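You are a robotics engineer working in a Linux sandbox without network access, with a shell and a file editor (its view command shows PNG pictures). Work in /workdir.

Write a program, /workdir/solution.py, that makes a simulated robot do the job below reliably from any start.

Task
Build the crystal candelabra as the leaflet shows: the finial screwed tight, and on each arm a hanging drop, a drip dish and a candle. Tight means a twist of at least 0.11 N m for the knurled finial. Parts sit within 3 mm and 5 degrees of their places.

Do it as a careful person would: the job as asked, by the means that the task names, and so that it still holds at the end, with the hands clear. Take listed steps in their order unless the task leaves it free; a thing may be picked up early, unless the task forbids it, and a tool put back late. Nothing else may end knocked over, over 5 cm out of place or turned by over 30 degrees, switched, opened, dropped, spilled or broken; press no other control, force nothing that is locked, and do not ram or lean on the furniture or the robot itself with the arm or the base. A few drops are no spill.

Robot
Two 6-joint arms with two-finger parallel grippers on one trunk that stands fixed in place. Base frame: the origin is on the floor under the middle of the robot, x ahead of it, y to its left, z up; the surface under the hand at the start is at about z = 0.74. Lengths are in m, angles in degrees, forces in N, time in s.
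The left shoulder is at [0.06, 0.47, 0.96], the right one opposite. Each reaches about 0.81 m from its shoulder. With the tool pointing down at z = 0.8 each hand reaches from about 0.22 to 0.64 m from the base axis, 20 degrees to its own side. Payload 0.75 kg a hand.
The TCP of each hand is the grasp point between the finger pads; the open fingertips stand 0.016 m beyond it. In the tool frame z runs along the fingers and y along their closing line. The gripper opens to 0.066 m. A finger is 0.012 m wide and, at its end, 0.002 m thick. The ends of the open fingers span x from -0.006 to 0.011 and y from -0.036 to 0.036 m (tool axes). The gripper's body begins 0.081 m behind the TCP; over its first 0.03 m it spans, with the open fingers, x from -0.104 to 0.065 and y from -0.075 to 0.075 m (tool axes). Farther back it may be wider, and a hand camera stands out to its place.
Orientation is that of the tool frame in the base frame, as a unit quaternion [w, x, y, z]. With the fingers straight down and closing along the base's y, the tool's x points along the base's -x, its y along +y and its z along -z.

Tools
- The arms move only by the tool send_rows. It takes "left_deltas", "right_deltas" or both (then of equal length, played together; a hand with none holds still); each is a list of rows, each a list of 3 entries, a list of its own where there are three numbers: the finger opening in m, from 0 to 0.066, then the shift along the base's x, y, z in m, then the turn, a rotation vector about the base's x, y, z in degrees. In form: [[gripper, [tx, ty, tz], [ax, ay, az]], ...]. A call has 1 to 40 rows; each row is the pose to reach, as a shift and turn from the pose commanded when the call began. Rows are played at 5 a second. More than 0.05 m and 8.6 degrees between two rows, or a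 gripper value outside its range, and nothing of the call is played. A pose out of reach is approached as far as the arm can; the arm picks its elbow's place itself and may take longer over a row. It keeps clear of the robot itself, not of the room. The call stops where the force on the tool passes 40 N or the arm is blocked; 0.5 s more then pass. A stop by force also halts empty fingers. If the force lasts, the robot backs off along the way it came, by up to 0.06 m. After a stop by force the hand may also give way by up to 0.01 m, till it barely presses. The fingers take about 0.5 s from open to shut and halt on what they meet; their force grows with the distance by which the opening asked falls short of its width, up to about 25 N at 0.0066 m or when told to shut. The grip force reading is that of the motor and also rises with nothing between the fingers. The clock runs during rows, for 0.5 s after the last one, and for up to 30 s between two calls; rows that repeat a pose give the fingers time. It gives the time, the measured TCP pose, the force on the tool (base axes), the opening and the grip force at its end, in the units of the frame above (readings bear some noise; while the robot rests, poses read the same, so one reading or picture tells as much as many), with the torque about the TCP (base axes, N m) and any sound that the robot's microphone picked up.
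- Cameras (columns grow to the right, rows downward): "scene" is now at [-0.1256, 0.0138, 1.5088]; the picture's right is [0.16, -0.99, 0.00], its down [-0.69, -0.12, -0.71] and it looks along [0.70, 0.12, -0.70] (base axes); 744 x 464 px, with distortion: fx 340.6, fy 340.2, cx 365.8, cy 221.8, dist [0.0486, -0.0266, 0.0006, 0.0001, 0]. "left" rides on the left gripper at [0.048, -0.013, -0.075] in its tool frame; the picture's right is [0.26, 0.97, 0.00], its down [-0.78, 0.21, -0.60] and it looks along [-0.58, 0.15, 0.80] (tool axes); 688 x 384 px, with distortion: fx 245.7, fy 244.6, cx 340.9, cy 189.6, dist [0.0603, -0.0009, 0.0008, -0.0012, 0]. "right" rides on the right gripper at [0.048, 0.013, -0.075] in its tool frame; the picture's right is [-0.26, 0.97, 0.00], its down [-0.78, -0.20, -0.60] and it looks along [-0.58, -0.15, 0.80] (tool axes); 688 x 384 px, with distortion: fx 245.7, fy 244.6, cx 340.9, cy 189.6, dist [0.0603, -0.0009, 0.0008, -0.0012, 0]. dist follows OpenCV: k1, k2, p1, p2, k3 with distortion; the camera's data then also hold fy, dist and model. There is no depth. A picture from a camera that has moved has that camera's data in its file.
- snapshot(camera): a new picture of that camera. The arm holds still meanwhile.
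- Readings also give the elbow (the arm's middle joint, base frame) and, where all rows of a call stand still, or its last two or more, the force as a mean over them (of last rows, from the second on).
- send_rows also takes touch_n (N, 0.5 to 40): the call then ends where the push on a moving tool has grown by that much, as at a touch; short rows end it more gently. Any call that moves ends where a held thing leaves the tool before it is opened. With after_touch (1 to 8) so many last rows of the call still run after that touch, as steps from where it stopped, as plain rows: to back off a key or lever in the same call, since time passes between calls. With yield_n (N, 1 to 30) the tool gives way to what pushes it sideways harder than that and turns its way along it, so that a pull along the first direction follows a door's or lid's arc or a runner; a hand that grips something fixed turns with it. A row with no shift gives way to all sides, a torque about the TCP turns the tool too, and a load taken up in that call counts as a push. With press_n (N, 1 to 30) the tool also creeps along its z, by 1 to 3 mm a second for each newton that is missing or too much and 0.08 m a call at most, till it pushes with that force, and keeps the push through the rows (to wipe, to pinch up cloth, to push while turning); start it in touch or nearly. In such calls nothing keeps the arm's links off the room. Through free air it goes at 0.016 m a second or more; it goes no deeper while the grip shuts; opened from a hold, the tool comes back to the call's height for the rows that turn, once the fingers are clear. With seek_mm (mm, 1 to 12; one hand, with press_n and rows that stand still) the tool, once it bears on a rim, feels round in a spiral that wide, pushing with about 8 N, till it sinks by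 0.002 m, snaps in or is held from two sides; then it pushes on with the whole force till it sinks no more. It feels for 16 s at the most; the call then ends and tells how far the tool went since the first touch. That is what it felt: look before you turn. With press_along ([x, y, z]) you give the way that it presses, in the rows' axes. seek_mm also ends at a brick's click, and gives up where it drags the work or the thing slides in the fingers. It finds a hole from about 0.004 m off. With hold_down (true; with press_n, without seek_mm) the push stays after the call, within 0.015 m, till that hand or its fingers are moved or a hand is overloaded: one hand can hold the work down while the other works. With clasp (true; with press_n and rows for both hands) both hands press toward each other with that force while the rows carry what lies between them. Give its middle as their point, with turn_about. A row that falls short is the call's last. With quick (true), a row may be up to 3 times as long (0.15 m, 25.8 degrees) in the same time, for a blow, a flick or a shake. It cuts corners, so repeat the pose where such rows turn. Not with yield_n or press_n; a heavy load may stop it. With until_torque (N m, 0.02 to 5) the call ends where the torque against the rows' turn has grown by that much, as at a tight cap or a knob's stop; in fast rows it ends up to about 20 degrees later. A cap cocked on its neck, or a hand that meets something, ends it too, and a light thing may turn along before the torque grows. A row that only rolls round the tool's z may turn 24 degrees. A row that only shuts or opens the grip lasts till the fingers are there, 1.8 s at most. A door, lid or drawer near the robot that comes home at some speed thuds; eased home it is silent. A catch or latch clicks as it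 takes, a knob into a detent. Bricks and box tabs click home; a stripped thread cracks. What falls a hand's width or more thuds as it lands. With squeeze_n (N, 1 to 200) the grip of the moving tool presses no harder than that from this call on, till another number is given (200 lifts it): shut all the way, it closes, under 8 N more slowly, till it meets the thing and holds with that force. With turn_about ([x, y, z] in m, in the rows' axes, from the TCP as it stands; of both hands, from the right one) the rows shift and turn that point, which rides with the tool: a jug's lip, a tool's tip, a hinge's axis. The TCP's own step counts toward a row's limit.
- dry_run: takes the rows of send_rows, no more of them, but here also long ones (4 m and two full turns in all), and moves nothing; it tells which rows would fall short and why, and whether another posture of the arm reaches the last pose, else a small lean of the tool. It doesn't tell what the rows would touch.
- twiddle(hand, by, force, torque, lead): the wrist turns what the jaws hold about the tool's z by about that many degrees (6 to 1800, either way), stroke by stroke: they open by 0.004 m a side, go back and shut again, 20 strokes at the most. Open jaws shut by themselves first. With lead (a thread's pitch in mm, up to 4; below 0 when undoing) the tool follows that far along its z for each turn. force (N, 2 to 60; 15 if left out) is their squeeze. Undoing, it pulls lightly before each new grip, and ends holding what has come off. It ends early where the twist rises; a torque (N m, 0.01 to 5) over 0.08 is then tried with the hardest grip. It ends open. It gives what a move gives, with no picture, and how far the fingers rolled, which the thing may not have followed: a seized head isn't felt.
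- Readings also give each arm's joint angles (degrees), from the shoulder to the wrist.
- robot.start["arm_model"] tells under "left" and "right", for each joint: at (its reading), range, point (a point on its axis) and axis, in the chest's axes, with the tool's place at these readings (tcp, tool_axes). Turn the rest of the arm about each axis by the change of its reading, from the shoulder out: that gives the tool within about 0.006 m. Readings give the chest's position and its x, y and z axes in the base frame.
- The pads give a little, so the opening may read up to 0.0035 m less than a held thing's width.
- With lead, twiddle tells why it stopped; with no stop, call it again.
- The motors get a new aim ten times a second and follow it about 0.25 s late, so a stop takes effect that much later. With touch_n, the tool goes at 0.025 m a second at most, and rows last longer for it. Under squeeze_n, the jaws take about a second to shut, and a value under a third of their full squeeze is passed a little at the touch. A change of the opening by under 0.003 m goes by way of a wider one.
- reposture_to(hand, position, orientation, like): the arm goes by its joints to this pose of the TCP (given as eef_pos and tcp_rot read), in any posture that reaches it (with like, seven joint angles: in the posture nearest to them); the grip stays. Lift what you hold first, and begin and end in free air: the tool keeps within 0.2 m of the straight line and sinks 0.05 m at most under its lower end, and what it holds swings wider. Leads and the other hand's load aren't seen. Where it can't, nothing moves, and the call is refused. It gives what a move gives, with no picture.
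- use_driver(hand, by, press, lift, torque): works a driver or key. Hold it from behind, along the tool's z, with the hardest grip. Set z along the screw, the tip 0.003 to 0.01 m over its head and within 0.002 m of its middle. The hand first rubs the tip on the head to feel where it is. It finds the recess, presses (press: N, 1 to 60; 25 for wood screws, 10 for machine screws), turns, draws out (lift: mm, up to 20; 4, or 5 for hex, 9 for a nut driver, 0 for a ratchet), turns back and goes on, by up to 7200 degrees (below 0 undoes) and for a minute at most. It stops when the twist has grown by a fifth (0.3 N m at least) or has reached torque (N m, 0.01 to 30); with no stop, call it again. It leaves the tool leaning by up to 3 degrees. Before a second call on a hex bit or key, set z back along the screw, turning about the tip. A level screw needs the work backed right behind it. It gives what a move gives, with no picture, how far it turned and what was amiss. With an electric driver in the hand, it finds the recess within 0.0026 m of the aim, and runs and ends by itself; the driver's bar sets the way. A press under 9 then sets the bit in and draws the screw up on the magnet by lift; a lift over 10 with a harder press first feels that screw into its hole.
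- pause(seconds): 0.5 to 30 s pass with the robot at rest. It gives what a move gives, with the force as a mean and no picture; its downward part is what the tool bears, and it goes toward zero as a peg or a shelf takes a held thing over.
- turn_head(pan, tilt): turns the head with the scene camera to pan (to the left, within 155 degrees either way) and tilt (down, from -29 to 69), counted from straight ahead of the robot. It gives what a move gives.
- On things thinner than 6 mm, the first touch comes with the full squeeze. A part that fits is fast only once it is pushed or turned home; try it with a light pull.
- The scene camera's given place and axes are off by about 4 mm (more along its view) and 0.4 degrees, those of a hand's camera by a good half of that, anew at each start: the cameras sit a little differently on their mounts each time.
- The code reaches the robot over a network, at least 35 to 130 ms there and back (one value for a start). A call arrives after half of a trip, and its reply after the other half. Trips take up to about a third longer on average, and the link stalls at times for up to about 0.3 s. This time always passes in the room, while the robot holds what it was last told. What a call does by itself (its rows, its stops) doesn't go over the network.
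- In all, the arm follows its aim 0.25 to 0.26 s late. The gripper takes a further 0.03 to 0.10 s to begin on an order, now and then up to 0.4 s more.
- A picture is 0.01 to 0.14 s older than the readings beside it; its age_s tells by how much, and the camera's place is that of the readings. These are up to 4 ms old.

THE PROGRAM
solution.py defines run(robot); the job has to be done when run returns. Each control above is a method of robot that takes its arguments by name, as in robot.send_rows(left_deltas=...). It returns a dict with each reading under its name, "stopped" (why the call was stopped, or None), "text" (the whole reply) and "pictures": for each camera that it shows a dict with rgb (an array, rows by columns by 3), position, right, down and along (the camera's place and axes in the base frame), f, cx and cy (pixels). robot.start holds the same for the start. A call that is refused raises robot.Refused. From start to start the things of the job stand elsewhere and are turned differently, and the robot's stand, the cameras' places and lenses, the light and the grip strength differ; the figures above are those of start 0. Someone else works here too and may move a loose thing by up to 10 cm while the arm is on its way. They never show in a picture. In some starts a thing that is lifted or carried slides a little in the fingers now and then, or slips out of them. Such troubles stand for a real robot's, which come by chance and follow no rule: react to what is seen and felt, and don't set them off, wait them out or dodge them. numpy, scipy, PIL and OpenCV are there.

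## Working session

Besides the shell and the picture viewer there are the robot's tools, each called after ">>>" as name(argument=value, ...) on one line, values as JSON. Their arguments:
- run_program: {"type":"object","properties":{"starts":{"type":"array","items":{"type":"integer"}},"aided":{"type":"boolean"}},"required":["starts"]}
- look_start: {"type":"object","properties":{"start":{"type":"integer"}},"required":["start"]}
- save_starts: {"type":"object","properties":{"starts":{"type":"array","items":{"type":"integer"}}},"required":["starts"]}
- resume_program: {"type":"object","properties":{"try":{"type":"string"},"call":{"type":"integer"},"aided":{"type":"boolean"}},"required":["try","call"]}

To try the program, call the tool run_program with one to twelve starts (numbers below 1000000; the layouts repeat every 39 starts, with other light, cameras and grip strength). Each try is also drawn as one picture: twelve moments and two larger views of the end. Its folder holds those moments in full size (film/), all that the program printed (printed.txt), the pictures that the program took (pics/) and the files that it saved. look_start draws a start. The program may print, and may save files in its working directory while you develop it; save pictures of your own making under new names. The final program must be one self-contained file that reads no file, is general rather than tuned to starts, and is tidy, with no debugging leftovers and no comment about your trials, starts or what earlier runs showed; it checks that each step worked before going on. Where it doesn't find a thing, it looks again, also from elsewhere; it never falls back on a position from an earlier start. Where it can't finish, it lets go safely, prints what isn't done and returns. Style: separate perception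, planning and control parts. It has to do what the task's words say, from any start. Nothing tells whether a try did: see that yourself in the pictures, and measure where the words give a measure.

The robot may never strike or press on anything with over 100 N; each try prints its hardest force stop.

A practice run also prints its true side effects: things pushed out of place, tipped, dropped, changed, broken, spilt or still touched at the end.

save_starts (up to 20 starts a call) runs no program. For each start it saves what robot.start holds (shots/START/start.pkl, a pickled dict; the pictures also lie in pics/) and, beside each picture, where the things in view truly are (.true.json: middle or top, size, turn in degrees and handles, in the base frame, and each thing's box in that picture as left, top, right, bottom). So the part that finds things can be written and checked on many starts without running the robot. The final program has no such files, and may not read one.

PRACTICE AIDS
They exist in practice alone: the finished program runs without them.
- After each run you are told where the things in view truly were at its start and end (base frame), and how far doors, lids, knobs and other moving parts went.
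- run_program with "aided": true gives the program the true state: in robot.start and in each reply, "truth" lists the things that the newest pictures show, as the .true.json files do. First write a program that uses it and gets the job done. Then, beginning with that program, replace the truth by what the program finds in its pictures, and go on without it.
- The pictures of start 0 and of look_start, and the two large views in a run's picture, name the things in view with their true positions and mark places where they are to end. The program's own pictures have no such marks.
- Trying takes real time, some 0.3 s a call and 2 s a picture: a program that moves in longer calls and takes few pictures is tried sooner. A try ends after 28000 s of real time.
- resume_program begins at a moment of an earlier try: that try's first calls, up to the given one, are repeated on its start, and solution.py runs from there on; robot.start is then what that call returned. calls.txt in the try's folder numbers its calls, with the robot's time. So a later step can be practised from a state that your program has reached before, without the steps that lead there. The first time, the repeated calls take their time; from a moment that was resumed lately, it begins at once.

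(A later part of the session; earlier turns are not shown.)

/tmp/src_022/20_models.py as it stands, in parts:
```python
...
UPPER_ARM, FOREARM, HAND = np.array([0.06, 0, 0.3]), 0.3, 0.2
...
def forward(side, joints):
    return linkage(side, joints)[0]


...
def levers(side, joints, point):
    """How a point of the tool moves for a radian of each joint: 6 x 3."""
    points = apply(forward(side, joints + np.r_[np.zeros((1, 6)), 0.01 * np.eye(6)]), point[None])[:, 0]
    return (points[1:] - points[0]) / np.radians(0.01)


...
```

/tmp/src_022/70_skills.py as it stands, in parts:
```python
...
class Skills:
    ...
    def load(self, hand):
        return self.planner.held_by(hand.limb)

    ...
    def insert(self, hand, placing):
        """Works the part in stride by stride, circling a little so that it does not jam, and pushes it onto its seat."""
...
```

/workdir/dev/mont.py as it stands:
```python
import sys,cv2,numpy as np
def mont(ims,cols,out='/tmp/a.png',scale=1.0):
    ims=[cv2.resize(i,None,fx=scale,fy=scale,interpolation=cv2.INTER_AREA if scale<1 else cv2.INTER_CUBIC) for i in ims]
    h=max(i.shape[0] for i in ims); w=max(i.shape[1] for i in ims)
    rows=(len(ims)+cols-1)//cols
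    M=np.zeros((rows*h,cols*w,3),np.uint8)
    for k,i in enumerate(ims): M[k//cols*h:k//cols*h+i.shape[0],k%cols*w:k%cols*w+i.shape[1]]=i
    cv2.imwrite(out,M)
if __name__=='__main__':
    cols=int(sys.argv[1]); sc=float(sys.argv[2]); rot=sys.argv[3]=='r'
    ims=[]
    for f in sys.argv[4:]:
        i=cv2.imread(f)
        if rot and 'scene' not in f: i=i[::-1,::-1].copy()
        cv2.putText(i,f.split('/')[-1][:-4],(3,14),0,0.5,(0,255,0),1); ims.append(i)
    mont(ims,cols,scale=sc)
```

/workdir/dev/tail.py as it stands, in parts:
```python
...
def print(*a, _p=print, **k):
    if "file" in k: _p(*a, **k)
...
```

```bash
cd /workdir; cat dev/dry.py; cat dev/ed.py; cat dev/fin.py; cat dev/replay.py; cat /tmp/fr3.py
```

```text
"""python dev/dry.py S1 S2 ... [-v]: kinematic smoke test (perfect perception, no physics) of the whole job"""
import sys; sys.path.insert(0,'/workdir/dev')
OFFLINE=True
from lib import all_truth,truth_frame as _tf,NAMES as _N
import glob,json
for _f in sorted(glob.glob('/workdir/src/[0-9]*.py'))+['/workdir/dev/tail.py']: exec(compile(open(_f).read(),_f,'exec'))
VERB='-v' in sys.argv
EV=[]
_L=LOG
def LOG(*a):
    if a[0] in ('>','SETBACK'): EV.append(a)
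    if VERB: _L(*a)
KN={k.name:k for k in (STAND,ARM_BOARD,CANDLE_BOARD)+PARTS}
class R:
    count=0; last={}; truth={}
def _init(rig,robot):
    rig.world=World({k:(parked(k),0.066) for k in SIDES}); rig.hands={}
    for side in SIDES:
        h=Hand.__new__(Hand); h.rig,h.side,h.limb=rig,side,rig.world.limbs[side]
        h.friction=Friction(side); h.friction.values=lambda j:(np.zeros(6),np.full(6,1e-4)); h.command,h.opening,h.grasp,h.width,h.troubles=h.limb.joints,WIDE_OPEN,None,0.0,0
        rig.hands[side]=h
        rig.world.mount_camera(side,pose((0.048,0.013*handedness(side),-0.075),np.array([[-0.26*handedness(side),0.97,0],[-0.78,-0.2*handedness(side),-0.6],[-0.58,-0.15*handedness(side),0.8]]).T))
Rig.__init__=_init
ROWS=[0]
def _play(h,commands,**o):
    REC.count+=1+len(commands)//41; ROWS[0]+=len(commands)
    F=forward(h.side,np.array([h.command]+list(commands)))
    for a,b in zip(F,F[1:]):
        d=difference(b,a); assert length(d[:3])<0.05 and np.degrees(length(d[3:]))<8.6,('row',d)
    h.command=h.limb.joints=commands[-1]
    if h.opening>0: h.limb.opening=h.opening
    elif h.limb.opening>WIDTH[0] and h.rig.world and not getattr(h,'shut',0): h.limb.opening=WIDTH[0]-0.001
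    h.shut=h.opening==0
    if o.get('until_torque') and h.rig.world.all(FINIAL)[0].local[2,3]<0.2243: return 'torque'
Hand.play=_play
WIDTH=[0.02]
_ci=Skills.close_in
def ci(s,hand,body,choice):
    WIDTH[0]=choice.grasp.width; _ci(s,hand,body,choice)
Skills.close_in=ci
def _press(h,tools,point,forces,_p=Hand.press):
    _p(h,tools,point,forces)
    entering=len(tools)==37
    h.command=h.limb.joints=h.limb.joints_for(shifted(tools[-1],unit(forces[-1])*0.0025*entering))[0]
Hand.press=_press
Hand.haul=lambda h,tool,force:h.play(between(h.side,h.command,h.limb.joints_for(tool)[0],0.007)) is not None
def _pic(rig,c): REC.count+=1
Rig.picture=_pic
World.observe=lambda w,p,s={}:{b:None for b in w.bodies}
Skills.find_turn=lambda s,stand,p:(s.cover(),setattr(stand,'misses',0))
def prepare(job,s):
    w=job.world
    for t in all_truth(s):
        if t['name'] in _N:
            k,F=_tf(t); w.add(KN[k.name],F,spread_of(1,1))
    up=[b for b in w.all(ARM) if angle_between(b.frame[:3,2],Z)<8 and b.frame[2,3]>0.78]
    if not w.all(ARM_BOARD):
        d=pickle.load(open(f'/workdir/shots/{s}/start.pkl','rb'))['pictures']['scene']
        B=find_boards(View(Picture('scene',d,{}),given_frame(d)))
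        if B: w.add(ARM_BOARD,max([f for k,f in B],key=lambda f:f[1,3]),spread_of(1,1))
    if not w.all(CANDLE_BOARD):
        c,d=w.all(CANDLE),w.all(DROP); yv=np.mean([b.middle for b in c],0)-np.mean([b.middle for b in d],0)
        R=about(Z,heading(yv)-90); p=np.mean([b.middle for b in c],0)-0.1*R[:,1]; w.add(CANDLE_BOARD,pose((p[0],p[1],TABLE),R),spread_of(1,1))
    if not w.all(ARM_BOARD):
        opts=[pose(b.frame[:3,3],about(Z,heading(b.frame[:3,0])))@inverse(pose(h[:3,3])) for b in up for h in HOLDERS[ARM]]
        F=min(opts,key=lambda F:abs(F[0,3]-w.all(CANDLE_BOARD)[0].frame[0,3])); F[2,3]=TABLE; w.add(ARM_BOARD,F,spread_of(1,1))
    for b in w.all(DISH):
        if 5<angle_between(b.frame[:3,2],Z)<60:
            Fs=[turned_about(b.frame,about(Z,a),b.middle) for a in range(0,360,5)]
            def pen(F):
                P=apply(F,DISH.surface[0][::20]); return np.maximum(w.floor(P)-P[:,2],0).sum()
            b.local=min(Fs,key=pen)
    for side in SIDES: job.skills.room.cover(w.limbs[side].spheres(w.limbs[side].joints,0.066)[0])
    job.skills.cover(); job.skills.room.leaflet=pickle.load(open('/workdir/dev/leaflets.pkl','rb'))[s]
    return [k.name for k in PARTS+(ARM_BOARD,CANDLE_BOARD) if w.missing(k)]
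Skills.lift_off=lambda s,h,p:False
def hunt(s,p): raise RuntimeError('hunt')
Skills.hunt=hunt
import builtins
def dry(s):
    global REC
    REC=R(); EV.clear(); ROWS[0]=0; t0=time.process_time()
    for k in PARTS: k._c=getattr(k,'_c',k.count); k.count=k._c
    job=Job(None); miss=prepare(job,s)
    try:
        for k in PARTS:
            if job.world.missing(k): k.count-=job.world.missing(k)
        if ARM.count<3 or not COLUMN.count or not FINIAL.count: raise Setback('unknown parts')
        job.build(); job.wind_up()
        end='ok'
    except Exception as e: end=traceback.format_exc()[-700:] if not isinstance(e,Setback) else repr(e)
    n=lambda w:sum(e[1]==w for e in EV)
    builtins.print(s,end,'missing',miss,'calls',REC.count,'rows',ROWS[0],'pass',n('pass_on'),'down',n('set_down'),'slide',n('slide_stand'),'tight',sum('TIGHT' in str(e) for e in EV),'cpu%.0f'%(time.process_time()-t0),[e[1][:24] for e in EV if e[0]=='SETBACK'][:4],flush=True)
    return job
if __name__=='__main__':
    for s in [int(a) for a in sys.argv[1:] if a[0]!='-']: dry(s)
def edit(f,*pairs):
    f='/workdir/'+f; s=open(f).read()
    for a,b in pairs:
        if isinstance(a,tuple):
            i=s.index(a[0]); j=s.index(a[1],i) if a[1] else len(s); s=s[:i]+b+s[j:]
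        else:
            assert s.count(a)==1,(f,a,s.count(a)); s=s.replace(a,b)
    open(f,'w').write(s)
"""python dev/fin.py RUNPREFIX : last true offsets of mounted parts from their nominal places"""
import sys; sys.path.insert(0,'/workdir/dev')
from lib import *
def report(r):
    C=load_calls(r); last={}
    for i,(n,k,o) in enumerate(C):
        if not isinstance(o,dict) or not o.get('truth'): continue
        T=o['truth']; T=T['things'] if isinstance(T,dict) else T
        st=[t for t in T if 'stand' in t['name']]
        if not st: continue
        S=truth_frame(st[0])[1]
        for t in T:
            if t['name'] not in NAMES or NAMES[t['name']] not in PARTS: continue
            K=NAMES[t['name']]; mid=np.array([0,0,.061]) if K is CANDLE else K.mesh.middle
            places=[S@SEATS[K]] if K in (COLUMN,FINIAL) else [S@s@(np.eye(4) if K is ARM else SEATS[K]) for s in SOCKETS]
            for j,P in enumerate(places):
                e=apply(inverse(P),np.array(t['centre']))-mid
                if length(e)<0.012: last[K.name,j]=(np.rint(e*1e3).astype(int).tolist(),t['tilt'])+((round(wrapped(t['yaw']-heading(P[:3,0]))),) if K is ARM else ())
    print(r,' '.join(f"\n  {K.name[:4]} "+' '.join(str(v).replace(' ','') for (n,j),v in sorted(last.items()) if n==K.name) if K in (COLUMN,ARM) else K.name[:4]+' '+' '.join(str(v).replace(' ','') for (n,j),v in sorted(last.items()) if n==K.name) for K in PARTS).replace('\n ',''))
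for r in sorted(glob.glob(f'/workdir/runs/{sys.argv[1]}*')): report(r.split('/')[-1])
"""python dev/replay.py RUN FROM(checkpoint or 0) TO [picture call numbers] : replays recorded replies offline"""
import sys,os; sys.path.insert(0,'/workdir/dev')
OFFLINE=True
from lib import load_calls,call_picture,mont,NAMES
import glob
for _f in sorted(glob.glob('/workdir/src/[0-9]*.py'))+['/workdir/dev/tail.py']: exec(compile(open(_f).read(),_f,'exec'))
class Done(BaseException): pass
class Fake:
    class Refused(Exception): pass
    def __init__(s,d,count,stop):
        s.C=load_calls(d); s.base=s.C[0][1].get('count',0); s.start=s.C[0][2]; s.count=count; s.stop=stop; s.last=s.start; s.truth={}
    def __getattr__(s,n):
        def f(**k):
            while True:
                s.count+=1
                if s.count>s.stop or s.count-s.base>=len(s.C): raise Done()
                name,args,o=s.C[s.count-s.base]
                if name==n: break
                if name=='snapshot': s.count-=1; return s.last
                if n=='snapshot': s.last=o; s.job.skills.world.set_postures({x:posture_reading(o,x) for x in SIDES})
            if n=='snapshot':
                c=args['camera']; o=dict(o); o['pictures']={k['camera']:call_picture(None,0,c,o['pictures'][c])}
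            else: s.last=o
            return o
        return f
def overlay(view,bodies,scale=2):
    im=cv2.resize(view.picture.rgb[...,::-1],None,fx=scale,fy=scale,interpolation=cv2.INTER_CUBIC)
    for b in bodies:
        if view.may_show(b.kind.mesh,b.frame):
            for u in view.outline(b.kind.mesh,b.frame,b,300).pixels: cv2.circle(im,tuple(int(a) for a in ((u+0.5)*scale-0.5)*4),int(2*scale),(0,0,255) if b.misses else (0,160,0),-1,cv2.LINE_AA,2)
    im=im[::-1,::-1].copy() if view.picture.camera!='scene' else im
    cv2.putText(im,str(REC.count),(5,40),0,1.4,(255,0,0),3); return im
IMS=[]; WANT=[]
def HOOK(w,p):
    if REC.count in WANT or WANT==[0]: IMS.append(overlay(w.view(p),w.bodies))
def load(d,name):
    global REC
    REC=Fake(d,int(str(name).lstrip('s')),10**6)
    REC.job=_U(open(f'/workdir/runs/{d}/ck/{name}.pkl','rb')).load(); return REC.job
def replay(d,start,stop,x=None):
    global REC
    REC=Fake(d,start,stop)
    try:
        if x:
            exec(open(f'/workdir/dev/{x}.py').read().replace('REC = Rec(robot)','pass').replace('job = Job(REC);','job = REC.job = Job(REC);'),globals()); run(REC); return REC.job
        if start: REC.job=job=_U(open(f'/workdir/runs/{d}/ck/{start}.pkl','rb')).load()
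        else: REC.job=job=Job(REC); job.skills.hunt([job.skills.wake()])
        steps(job)
    except Done: pass
    return REC.job
if __name__=='__main__':
    WANT=[int(a) for a in sys.argv[4:]]
    job=replay(sys.argv[1],int(sys.argv[2]),int(sys.argv[3]))
    if IMS: mont(IMS[-12:],1 if len(IMS)<2 else 2 if len(IMS)<7 else 3,scale=1 if len(IMS)<2 else 0.6 if len(IMS)<7 else 0.42)
import sys; sys.path.insert(0,'/workdir/dev')
from lib import *
D=pickle.load(open('/tmp/fr.pkl','rb'))
rows=[]
for g,(d,s,S) in enumerate(D):
    f=Friction(s)
    for i,q0,q1,peak,way,op in S:
        if q1[2]<45: continue
        T=forward(s,q1); el=linkage(s,q1)[1]; sh=shoulder(s); out=unit((el-sh)*[1,1,0]+ (T[:3,3]-HAND*T[:3,2]-sh)*[1,1,0]*3)
        wr=T[:3,3]-HAND*T[:3,2]
        rows.append((g,q0,q1,peak-q1,way,[(el-sh)@out,(wr-el)@out,(T[:3,3]-wr)@out,T[:3,0]@out],f.lead(q1,way),handedness(s),levers(s,q1,PAD)))
g=np.array([r[0] for r in rows]); q0,q1,y,way,F,old,hd,LV=[np.array([r[k] for r in rows]) for k in range(1,9)]
def rob(A,b):
    w=np.ones(len(b))
    for _ in range(20):
        x=np.linalg.lstsq(A*w[:,None],b*w,rcond=None)[0]; e=b-A@x; s=1.48*np.median(np.abs(e)); w=1/np.sqrt(1+(e/(2*s))**2)
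    return x,e,s
np.set_printoptions(precision=2,suppress=True)
for j in range(6):
    tr=way[:,j]*(q1-q0)[:,j]; m=tr>0.05; w=way[m,j]; b=y[m,j]; f=F[m]
    G=LV[m,j,2] # vertical lever of joint
    A=np.c_[np.ones(m.sum()),G,f,w,w*np.abs(G),w[:,None]*f[:,:3],w*np.exp(-tr[m]/1.0),w*(tr[m]>8)]
    x,e,s=rob(A,b); oh=np.eye(len(D))[g[m]]
    x2,e2,s2=rob(np.c_[A,oh,oh*w[:,None]],b); 
    print(j,m.sum(),'old %.2f new %.2f perrun %.2f'%(1.48*np.median(np.abs(b-old[m,j])),s,s2),'sd bias %.2f band %.2f'%(x2[-48:-24].std(),x2[-24:].std()),x)
print()
R=F[:,:3].sum(1)-F[:,2]/2
for j,name,feat in [(0,'c',[]),(0,'hd',[hd]),(1,'R',[R]),(1,'3',[F[:,0],F[:,1],F[:,2]]),(1,'G',[LV[:,1,2]]),(2,'c',[]),(2,'G',[LV[:,2,2]]),(2,'2',[F[:,1],F[:,2]]),(3,'c',[]),(3,'G',[LV[:,3,2]]),(4,'c',[]),(4,'G',[LV[:,4,2]]),(5,'c',[]),(5,'hd',[hd])]:
    tr=way[:,j]*(q1-q0)[:,j]; m=tr>0.05; w=way[m,j]; b=y[m,j]; f=np.array(feat).reshape(-1,len(m)).T[m]
    x,e,s=rob(np.c_[np.ones(m.sum()),f,w,w[:,None]*np.abs(f[:,:0 if name=='hd' else 9])],b)
    print(j,name,'%.3f'%s,x, 'by travel',[round(float(np.median((e*w)[(tr[m]>a)&(tr[m]<c)])),2) for a,c in ((0,.3),(.3,1),(1,4),(4,15),(15,400))],'notmoved',round((tr[way[:,j]!=0]<=0.05).mean(),2))
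```

```bash
cd /workdir; export OMP_NUM_THREADS=1 OPENBLAS_NUM_THREADS=1; cat > /tmp/fr4.py <<'EOF'
import sys; sys.path.insert(0,'/workdir/dev')
from lib import *
D=pickle.load(open('/tmp/fr.pkl','rb'))
def rob(A,b):
    w=np.ones(len(b))
    for _ in range(20):
        x=np.linalg.lstsq(A*w[:,None],b*w,rcond=None)[0]; e=b-A@x; s=1.48*np.median(np.abs(e)); w=1/np.sqrt(1+(e/(2*s))**2)
    return x,e,s
np.set_printoptions(precision=2,suppress=True)
for pt in ([0,0,-0.1],[-0.015,0,-0.12],[0,0,-0.16],[-0.03,0,-0.12]):
  rows=[]
  for g,(d,s,S) in enumerate(D):
    for i,q0,q1,peak,way,op in S:
        if q1[2]<30: continue
        rows.append((g,q0,q1,peak-q1,way,levers(s,q1,np.array(pt))))
  g,q0,q1,y,way,LV=[np.array([r[k] for r in rows]) for k in range(6)]
  print(pt)
  for j in range(6):
    tr=way[:,j]*(q1-q0)[:,j]; m=tr>0.05; w=way[m,j]; b=y[m,j]; G=LV[m,j,2]
    x,e,s=rob(np.c_[np.ones(m.sum()),G,w,w*np.abs(G)] if j else np.c_[np.ones(m.sum()),w],b)
    x2,e2,s2=rob(np.c_[G,w,w*np.abs(G)] if j else np.c_[w],b)
    print(j,m.sum(),'%.3f'%s,x,'%.3f'%s2,x2,'G range',np.percentile(G,[2,50,98]), 'stretched', np.median((e*w)[q1[m,2]<42]).round(2), np.median((e)[q1[m,2]<42]).round(2),(q1[m,2]<42).sum())
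EOF
python /tmp/fr4.py; cat /tmp/fr2.py | head -40
```

```text
[0, 0, -0.1]
0 1611 0.124 [-0.    0.14] 0.123 [0.14] G range [0. 0. 0.] stretched -0.01 0.01 49
1 1844 0.229 [0.18 3.26 0.25 1.8 ] 0.232 [2.86 0.21 1.89] G range [-0.63 -0.46 -0.18] stretched -0.03 0.05 57
2 1908 0.239 [-0.1   0.94  0.43 -0.22] 0.237 [ 1.3   0.41 -0.17] G range [-0.36 -0.29 -0.14] stretched -0.03 -0.01 62
3 1811 0.149 [0.   4.9  0.13 1.14] 0.149 [4.91 0.13 1.14] G range [-0.07 -0.    0.08] stretched 0.01 0.01 55
4 1860 0.193 [-0.    2.28  0.18  0.16] 0.190 [2.25 0.18 0.16] G range [-0.06 -0.    0.08] stretched -0.0 -0.04 58
5 1860 0.216 [-0.01  0.    0.15  0.  ] 0.218 [0.   0.15 0.  ] G range [0. 0. 0.] stretched -0.03 -0.07 61
[-0.015, 0, -0.12]
0 1611 0.124 [-0.    0.14] 0.123 [0.14] G range [0. 0. 0.] stretched -0.01 0.01 49
1 1844 0.230 [0.22 3.34 0.23 1.86] 0.236 [2.85 0.18 1.95] G range [-0.61 -0.46 -0.19] stretched -0.05 0.06 57
2 1908 0.237 [-0.1   0.95  0.42 -0.17] 0.236 [ 1.29  0.4  -0.11] G range [-0.35 -0.29 -0.14] stretched -0.03 -0.01 62
3 1811 0.156 [0.01 5.42 0.13 1.32] 0.157 [5.47 0.13 1.31] G range [-0.06 -0.    0.06] stretched 0.02 0.0 55
4 1860 0.193 [0.   2.32 0.17 0.52] 0.192 [2.33 0.17 0.53] G range [-0.05  0.    0.07] stretched -0.02 -0.05 58
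5 1860 0.211 [-0.01  7.18  0.14  2.39] 0.214 [7.4  0.14 2.4 ] G range [-0.01 -0.    0.01] stretched -0.02 -0.1 61
[0, 0, -0.16]
0 1611 0.124 [-0.    0.14] 0.123 [0.14] G range [0. 0. 0.] stretched -0.01 0.01 49
1 1844 0.220 [0.2  3.35 0.28 1.79] 0.227 [2.91 0.21 1.91] G range [-0.59 -0.45 -0.17] stretched -0.04 0.04 57
2 1908 0.233 [-0.05  1.14  0.47 -0.36] 0.234 [ 1.34  0.46 -0.33] G range [-0.32 -0.29 -0.15] stretched -0.02 -0.01 62
3 1811 0.149 [ 0.   12.24  0.13  2.85] 0.149 [12.28  0.13  2.85] G range [-0.03 -0.    0.03] stretched 0.01 0.01 55
4 1860 0.193 [-0.    5.7   0.18  0.4 ] 0.190 [5.62 0.18 0.39] G range [-0.02 -0.    0.03] stretched -0.0 -0.04 58
5 1860 0.216 [-0.01  0.    0.15  0.  ] 0.218 [0.   0.15 0.  ] G range [0. 0. 0.] stretched -0.03 -0.07 61
[-0.03, 0, -0.12]
0 1611 0.124 [-0.    0.14] 0.123 [0.14] G range [0. 0. 0.] stretched -0.01 0.01 49
1 1844 0.242 [0.24 3.35 0.2  1.9 ] 0.248 [2.83 0.15 1.98] G range [-0.61 -0.46 -0.21] stretched -0.06 0.05 57
2 1908 0.237 [-0.12  0.86  0.4  -0.09] 0.238 [ 1.27  0.38 -0.02] G range [-0.36 -0.28 -0.14] stretched -0.03 -0.02 62
3 1811 0.166 [0.02 4.42 0.15 0.74] 0.172 [4.46 0.15 0.69] G range [-0.06 -0.    0.07] stretched 0.02 -0.02 55
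4 1860 0.196 [0.01 1.76 0.16 0.55] 0.198 [1.77 0.16 0.57] G range [-0.06  0.    0.07] stretched -0.03 -0.07 58
5 1860 0.211 [-0.01  3.59  0.14  1.19] 0.214 [3.7  0.14 1.2 ] G range [-0.02 -0.    0.01] stretched -0.02 -0.1 61
import sys; sys.path.insert(0,'/workdir/dev')
from lib import *
D=pickle.load(open('/tmp/fr.pkl','rb'))
def score(name,learn):
    E=[]
    for d,s,S in D:
        f=Friction(s)
        for i,q0,q1,peak,way,op in S:
            pred=peak-f.lead(q1,way); mv=way*(q1-q0)>0.05
            if mv[1]: E.append((q1[2],length((forward(s,np.where(mv,pred,q1))-forward(s,q1))[:3,3])*1e3))
            learn(f,q1,way*mv,peak-q1,np.abs(q1-q0).max())
    E=np.array(E); print(name.ljust(10),*[f'{a}-{b}: n{m.sum()} {np.median(E[m,1]):.1f}/{np.percentile(E[m,1],90):.1f}/{np.percentile(E[m,1],98):.1f}' for a,b in ((0,35),(35,50),(50,80),(80,180)) for m in [(E[:,0]>a)&(E[:,0]<=b)]],sep=' | ')
def make(lo,hi,clip,q=(0.2,0.05),r=0.07,base=0.02,proj=True):
    def learn(self,joints,directions,leads,travel):
        surprises,bands=leads-self.lead(joints,directions),self.values(joints)[1]
        w=1-ramp(joints[2],lo,hi)
        if proj: surprises=surprises+w*surprises[2]*np.array([0,.5,-1,0,.5,0])
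        for j,band in enumerate(bands):
            self.covariance[j]+=np.diag([q[0]*band,q[1]])**2*(base+min(travel/30,2))
            if directions[j] and abs(surprises[j])<0.5+band:
                row=np.array([-1,directions[j]*band]); gain=self.covariance[j]@row/(row@self.covariance[j]@row+(r+0.3*w*(j in (1,2,4)))**2)
                self.learnt[j]+=gain*surprises[j]; self.covariance[j]-=np.outer(gain,row@self.covariance[j])
        if clip: self.learnt=np.clip(self.learnt,[-clip,-.4],[clip,.4])
    return learn
score('now',Friction.learn); score('none',lambda *a:0)
score('clip',make(0,1,.6)); score('proj',make(30,50,.6)); score('noproj',make(30,50,.6,proj=False)); score('slow',make(30,50,.6,(0.07,0.02))); score('slower',make(30,50,.6,(0.03,0.01),0.1));score('slow2',make(30,50,.6,(0.1,0.02),0.12,0.1))
```

```bash
cd /workdir; export OMP_NUM_THREADS=1 OPENBLAS_NUM_THREADS=1; cat > /tmp/fr5.py <<'EOF'
import sys,re; sys.path.insert(0,'/workdir/dev')
from lib import *
D=pickle.load(open('/tmp/fr.pkl','rb'))
def lead(side, joints, directions=0):
    load = levers(side, joints, -HAND / 2 * Z)[:, 2]
    return np.array([0, 0.18, -0.1, 0, 0, 0]) + load * [0, 3.26, 0.94, 4.9, 2.28, 0] + directions*(np.array([0.14, 0.25, 0.37, 0.13, 0.19, 0.15]) + np.abs(load) * [0, 1.8, 0, 1.14, 0, 0])
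R={}; per={}
for d,s,S in D:
    name=d.split('/')[-1]
    L=[(int(m.group(1)),m.group(2)) for m in re.finditer(r'\[(\d+)\] > close_in \w+ ([a-z]{3})',open(f'/workdir/runs/{name}/log.txt').read())]
    for i,q0,q1,peak,way,op in S:
        mv=way*(q1-q0)>0.05
        if not mv[1] or q1[2]<35: continue
        pred=peak-lead(s,q1,way); e=(forward(s,q1)-forward(s,np.where(mv,pred,q1)))[:3,3]*1e3
        k=[k for c,k in L if c<=i]
        R.setdefault(k[-1] if op==0 and k else 'none',[]).append(e); per.setdefault((name,s),[]).append(e)
for k,v in R.items():
    v=np.array(v); print(k,len(v),np.median(v,0).round(2),(1.48*np.median(np.abs(v-np.median(v,0)),0)).round(2),np.percentile(np.linalg.norm(v,axis=1),[50,90,98]).round(1))
print([ (k[0][9:],k[1][0],round(float(np.median(np.array(v)[:,2])),1),round(float(np.median(np.linalg.norm(v,axis=1))),1)) for k,v in per.items() if len(v)>20])
EOF
python /tmp/fr5.py; cat runs/022_*/log.txt | grep -o '![a-zA-Z]*[0-9]*:[0-9]*/c[0-9]*/s[0-9]*/n[0-9]*' | python -c "
import sys,re,collections
C=collections.Counter()
for l in sys.stdin:
    k,s,c,_,n=re.match(r'!([a-zA-Z]+)\d*:(\d+)/c(\d+)/s(\d+)/n(\d+)',l).groups(); s,c,n=int(s)/100,int(c)/100,int(n)
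    old=s*c<.3; new=s*max(c,min(max((s-.65)/.25,0),1))<.3; big=n>80 and s<.45
    C[k,'all']+=1; C[k,'old']+=old; C[k,'new']+=new; C[k,'extra']+=big and not new
print(sorted(C.items()))"; cat runs/022_*/log.txt | grep look | grep -o ' [a-zA-Z]*[0-9]*:[0-9]*' | sed 's/[0-9:]//g' | sort | uniq -c
```

```text
none 1827 [-0.05  0.01  0.13] [0.77 0.73 1.23] [1.5 3.1 4.7]
[('13', 'l', 0.2, 1.3), ('13', 'r', 0.5, 1.5), ('14', 'l', 0.5, 1.5), ('14', 'r', 0.5, 1.1), ('16', 'l', 0.2, 1.4), ('16', 'r', -0.3, 2.0), ('19', 'l', -0.5, 1.9), ('19', 'r', -1.0, 2.7), ('2', 'l', -0.0, 1.4), ('2', 'r', 0.7, 1.7), ('25', 'l', 0.1, 1.1), ('25', 'r', -0.1, 1.1), ('26', 'l', -0.1, 1.8), ('26', 'r', -0.2, 2.1), ('3', 'l', -0.2, 1.5), ('3', 'r', 0.3, 1.2), ('33', 'l', 0.2, 1.2), ('33', 'r', 0.5, 1.1), ('4', 'l', -0.2, 1.6), ('4', 'r', 0.7, 1.5), ('6', 'l', -0.2, 1.4), ('6', 'r', -0.2, 1.2), ('9', 'l', -0.2, 1.6)]
[(('AB', 'all'), 3), (('AB', 'extra'), 0), (('AB', 'new'), 0), (('AB', 'old'), 0), (('CB', 'all'), 3), (('CB', 'extra'), 0), (('CB', 'new'), 1), (('CB', 'old'), 1), (('arm', 'all'), 63), (('arm', 'extra'), 6), (('arm', 'new'), 19), (('arm', 'old'), 19), (('cand', 'all'), 8), (('cand', 'extra'), 1), (('cand', 'new'), 2), (('cand', 'old'), 2), (('colu', 'all'), 3), (('colu', 'extra'), 0), (('colu', 'new'), 3), (('colu', 'old'), 3), (('dish', 'all'), 120), (('dish', 'extra'), 88), (('dish', 'new'), 4), (('dish', 'old'), 10), (('drop', 'all'), 137), (('drop', 'extra'), 0), (('drop', 'new'), 35), (('drop', 'old'), 35), (('fini', 'all'), 65), (('fini', 'extra'), 0), (('fini', 'new'), 39), (('fini', 'old'), 51), (('stan', 'all'), 19), (('stan', 'extra'), 0), (('stan', 'new'), 8), (('stan', 'old'), 17)]
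    970  AB
    979  CB
   2377  arm
    904  cand
    776  colu
   1051  dish
   1090  drop
    377  fini
   1107  stan
```

```bash
cd /workdir; export OMP_NUM_THREADS=1 OPENBLAS_NUM_THREADS=1; for r in runs/022_*; do echo $r $(grep -o '!dish[0-9]*:[0-4][0-9]/c[0-9]*/s[0-9]*/n[0-9]*' $r/log.txt | cut -d: -f1 | sort | uniq -c); done; grep -o '!dish[0-9]*:[0-4][0-9]/c[0-9]*/s[0-9]*/n[0-9]*' runs/022_start2/log.txt | head -20 | tr '\n' ' '; cat runs/022_*/log.txt | grep look | grep -o ' dish[0-9]*:[0-9]*' | cut -d: -f2 | sort -n | awk '{a[int($1/10)]++} END{for(k in a) print k, a[k]}' | sort; sed -i 's/R.setdefault(k\[-1\] if op==0 and k else .none.,\[\])/C=CC.setdefault(name,load_calls(name)) if name not in CC else CC[name]; held=C[i][1].get(s+"_deltas",[[1]])[0][0]==0; R.setdefault(k[-1] if held and k else "none",[])/; s/^R={}/CC={}; R={}/' /tmp/fr5.py; python /tmp/fr5.py | head -8
```

```text
runs/022_start13 1 !dish21 5 !dish22
runs/022_start14
runs/022_start16
runs/022_start19
runs/022_start2 1 !dish21 76 !dish23
runs/022_start25
runs/022_start26
runs/022_start3
runs/022_start33 3 !dish22 2 !dish23
runs/022_start4 1 !dish22 7 !dish23 1 !dish26
runs/022_start6
runs/022_start9
!dish23:43/c88/s2/n224 !dish23:43/c87/s0/n225 !dish23:43/c85/s3/n226 !dish23:40/c85/s1/n226 !dish23:40/c90/s2/n230 !dish23:41/c91/s0/n229 !dish23:39/c92/s2/n230 !dish23:38/c91/s0/n229 !dish23:42/c92/s2/n230 !dish23:39/c91/s0/n230 !dish23:41/c92/s2/n230 !dish23:41/c91/s0/n230 !dish23:43/c93/s2/n230 !dish23:40/c91/s0/n230 !dish23:40/c92/s2/n230 !dish23:39/c91/s0/n230 !dish23:40/c91/s2/n229 !dish23:40/c91/s0/n230 !dish23:38/c92/s2/n230 !dish23:40/c90/s0/n230 10 29
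4 21
5 109
6 238
7 260
8 206
9 188
none 1375 [-0.05 -0.04  0.31] [0.79 0.75 1.12] [1.4 3.  4.9]
col 30 [-0.18  0.06 -1.39] [0.59 0.7  1.38] [1.9 3.2 3.9]
fin 72 [-0.27  0.14 -1.45] [0.57 0.48 1.25] [1.8 3.3 4.2]
arm 85 [-0.25  0.16 -1.68] [0.68 0.42 1.4 ] [2.  3.3 4.5]
dro 110 [ 0.09 -0.08 -0.28] [0.84 0.72 0.97] [1.4 2.7 3.3]
dis 82 [ 0.17  0.04 -0.21] [0.73 0.67 1.  ] [1.3 2.6 3.8]
can 73 [-0.11  0.27  0.23] [0.74 0.93 1.72] [1.8 3.3 4.6]
[('13', 'l', 0.2, 1.3), ('13', 'r', 0.5, 1.5), ('14', 'l', 0.5, 1.5), ('14', 'r', 0.5, 1.1), ('16', 'l', 0.2, 1.4), ('16', 'r', -0.3, 2.0), ('19', 'l', -0.5, 1.9), ('19', 'r', -1.0, 2.7), ('2', 'l', -0.0, 1.4), ('2', 'r', 0.7, 1.7), ('25', 'l', 0.1, 1.1), ('25', 'r', -0.1, 1.1), ('26', 'l', -0.1, 1.8), ('26', 'r', -0.2, 2.1), ('3', 'l', -0.2, 1.5), ('3', 'r', 0.3, 1.2), ('33', 'l', 0.2, 1.2), ('33', 'r', 0.5, 1.1), ('4', 'l', -0.2, 1.6), ('4', 'r', 0.7, 1.5), ('6', 'l', -0.2, 1.4), ('6', 'r', -0.2, 1.2), ('9', 'l', -0.2, 1.6)]
```

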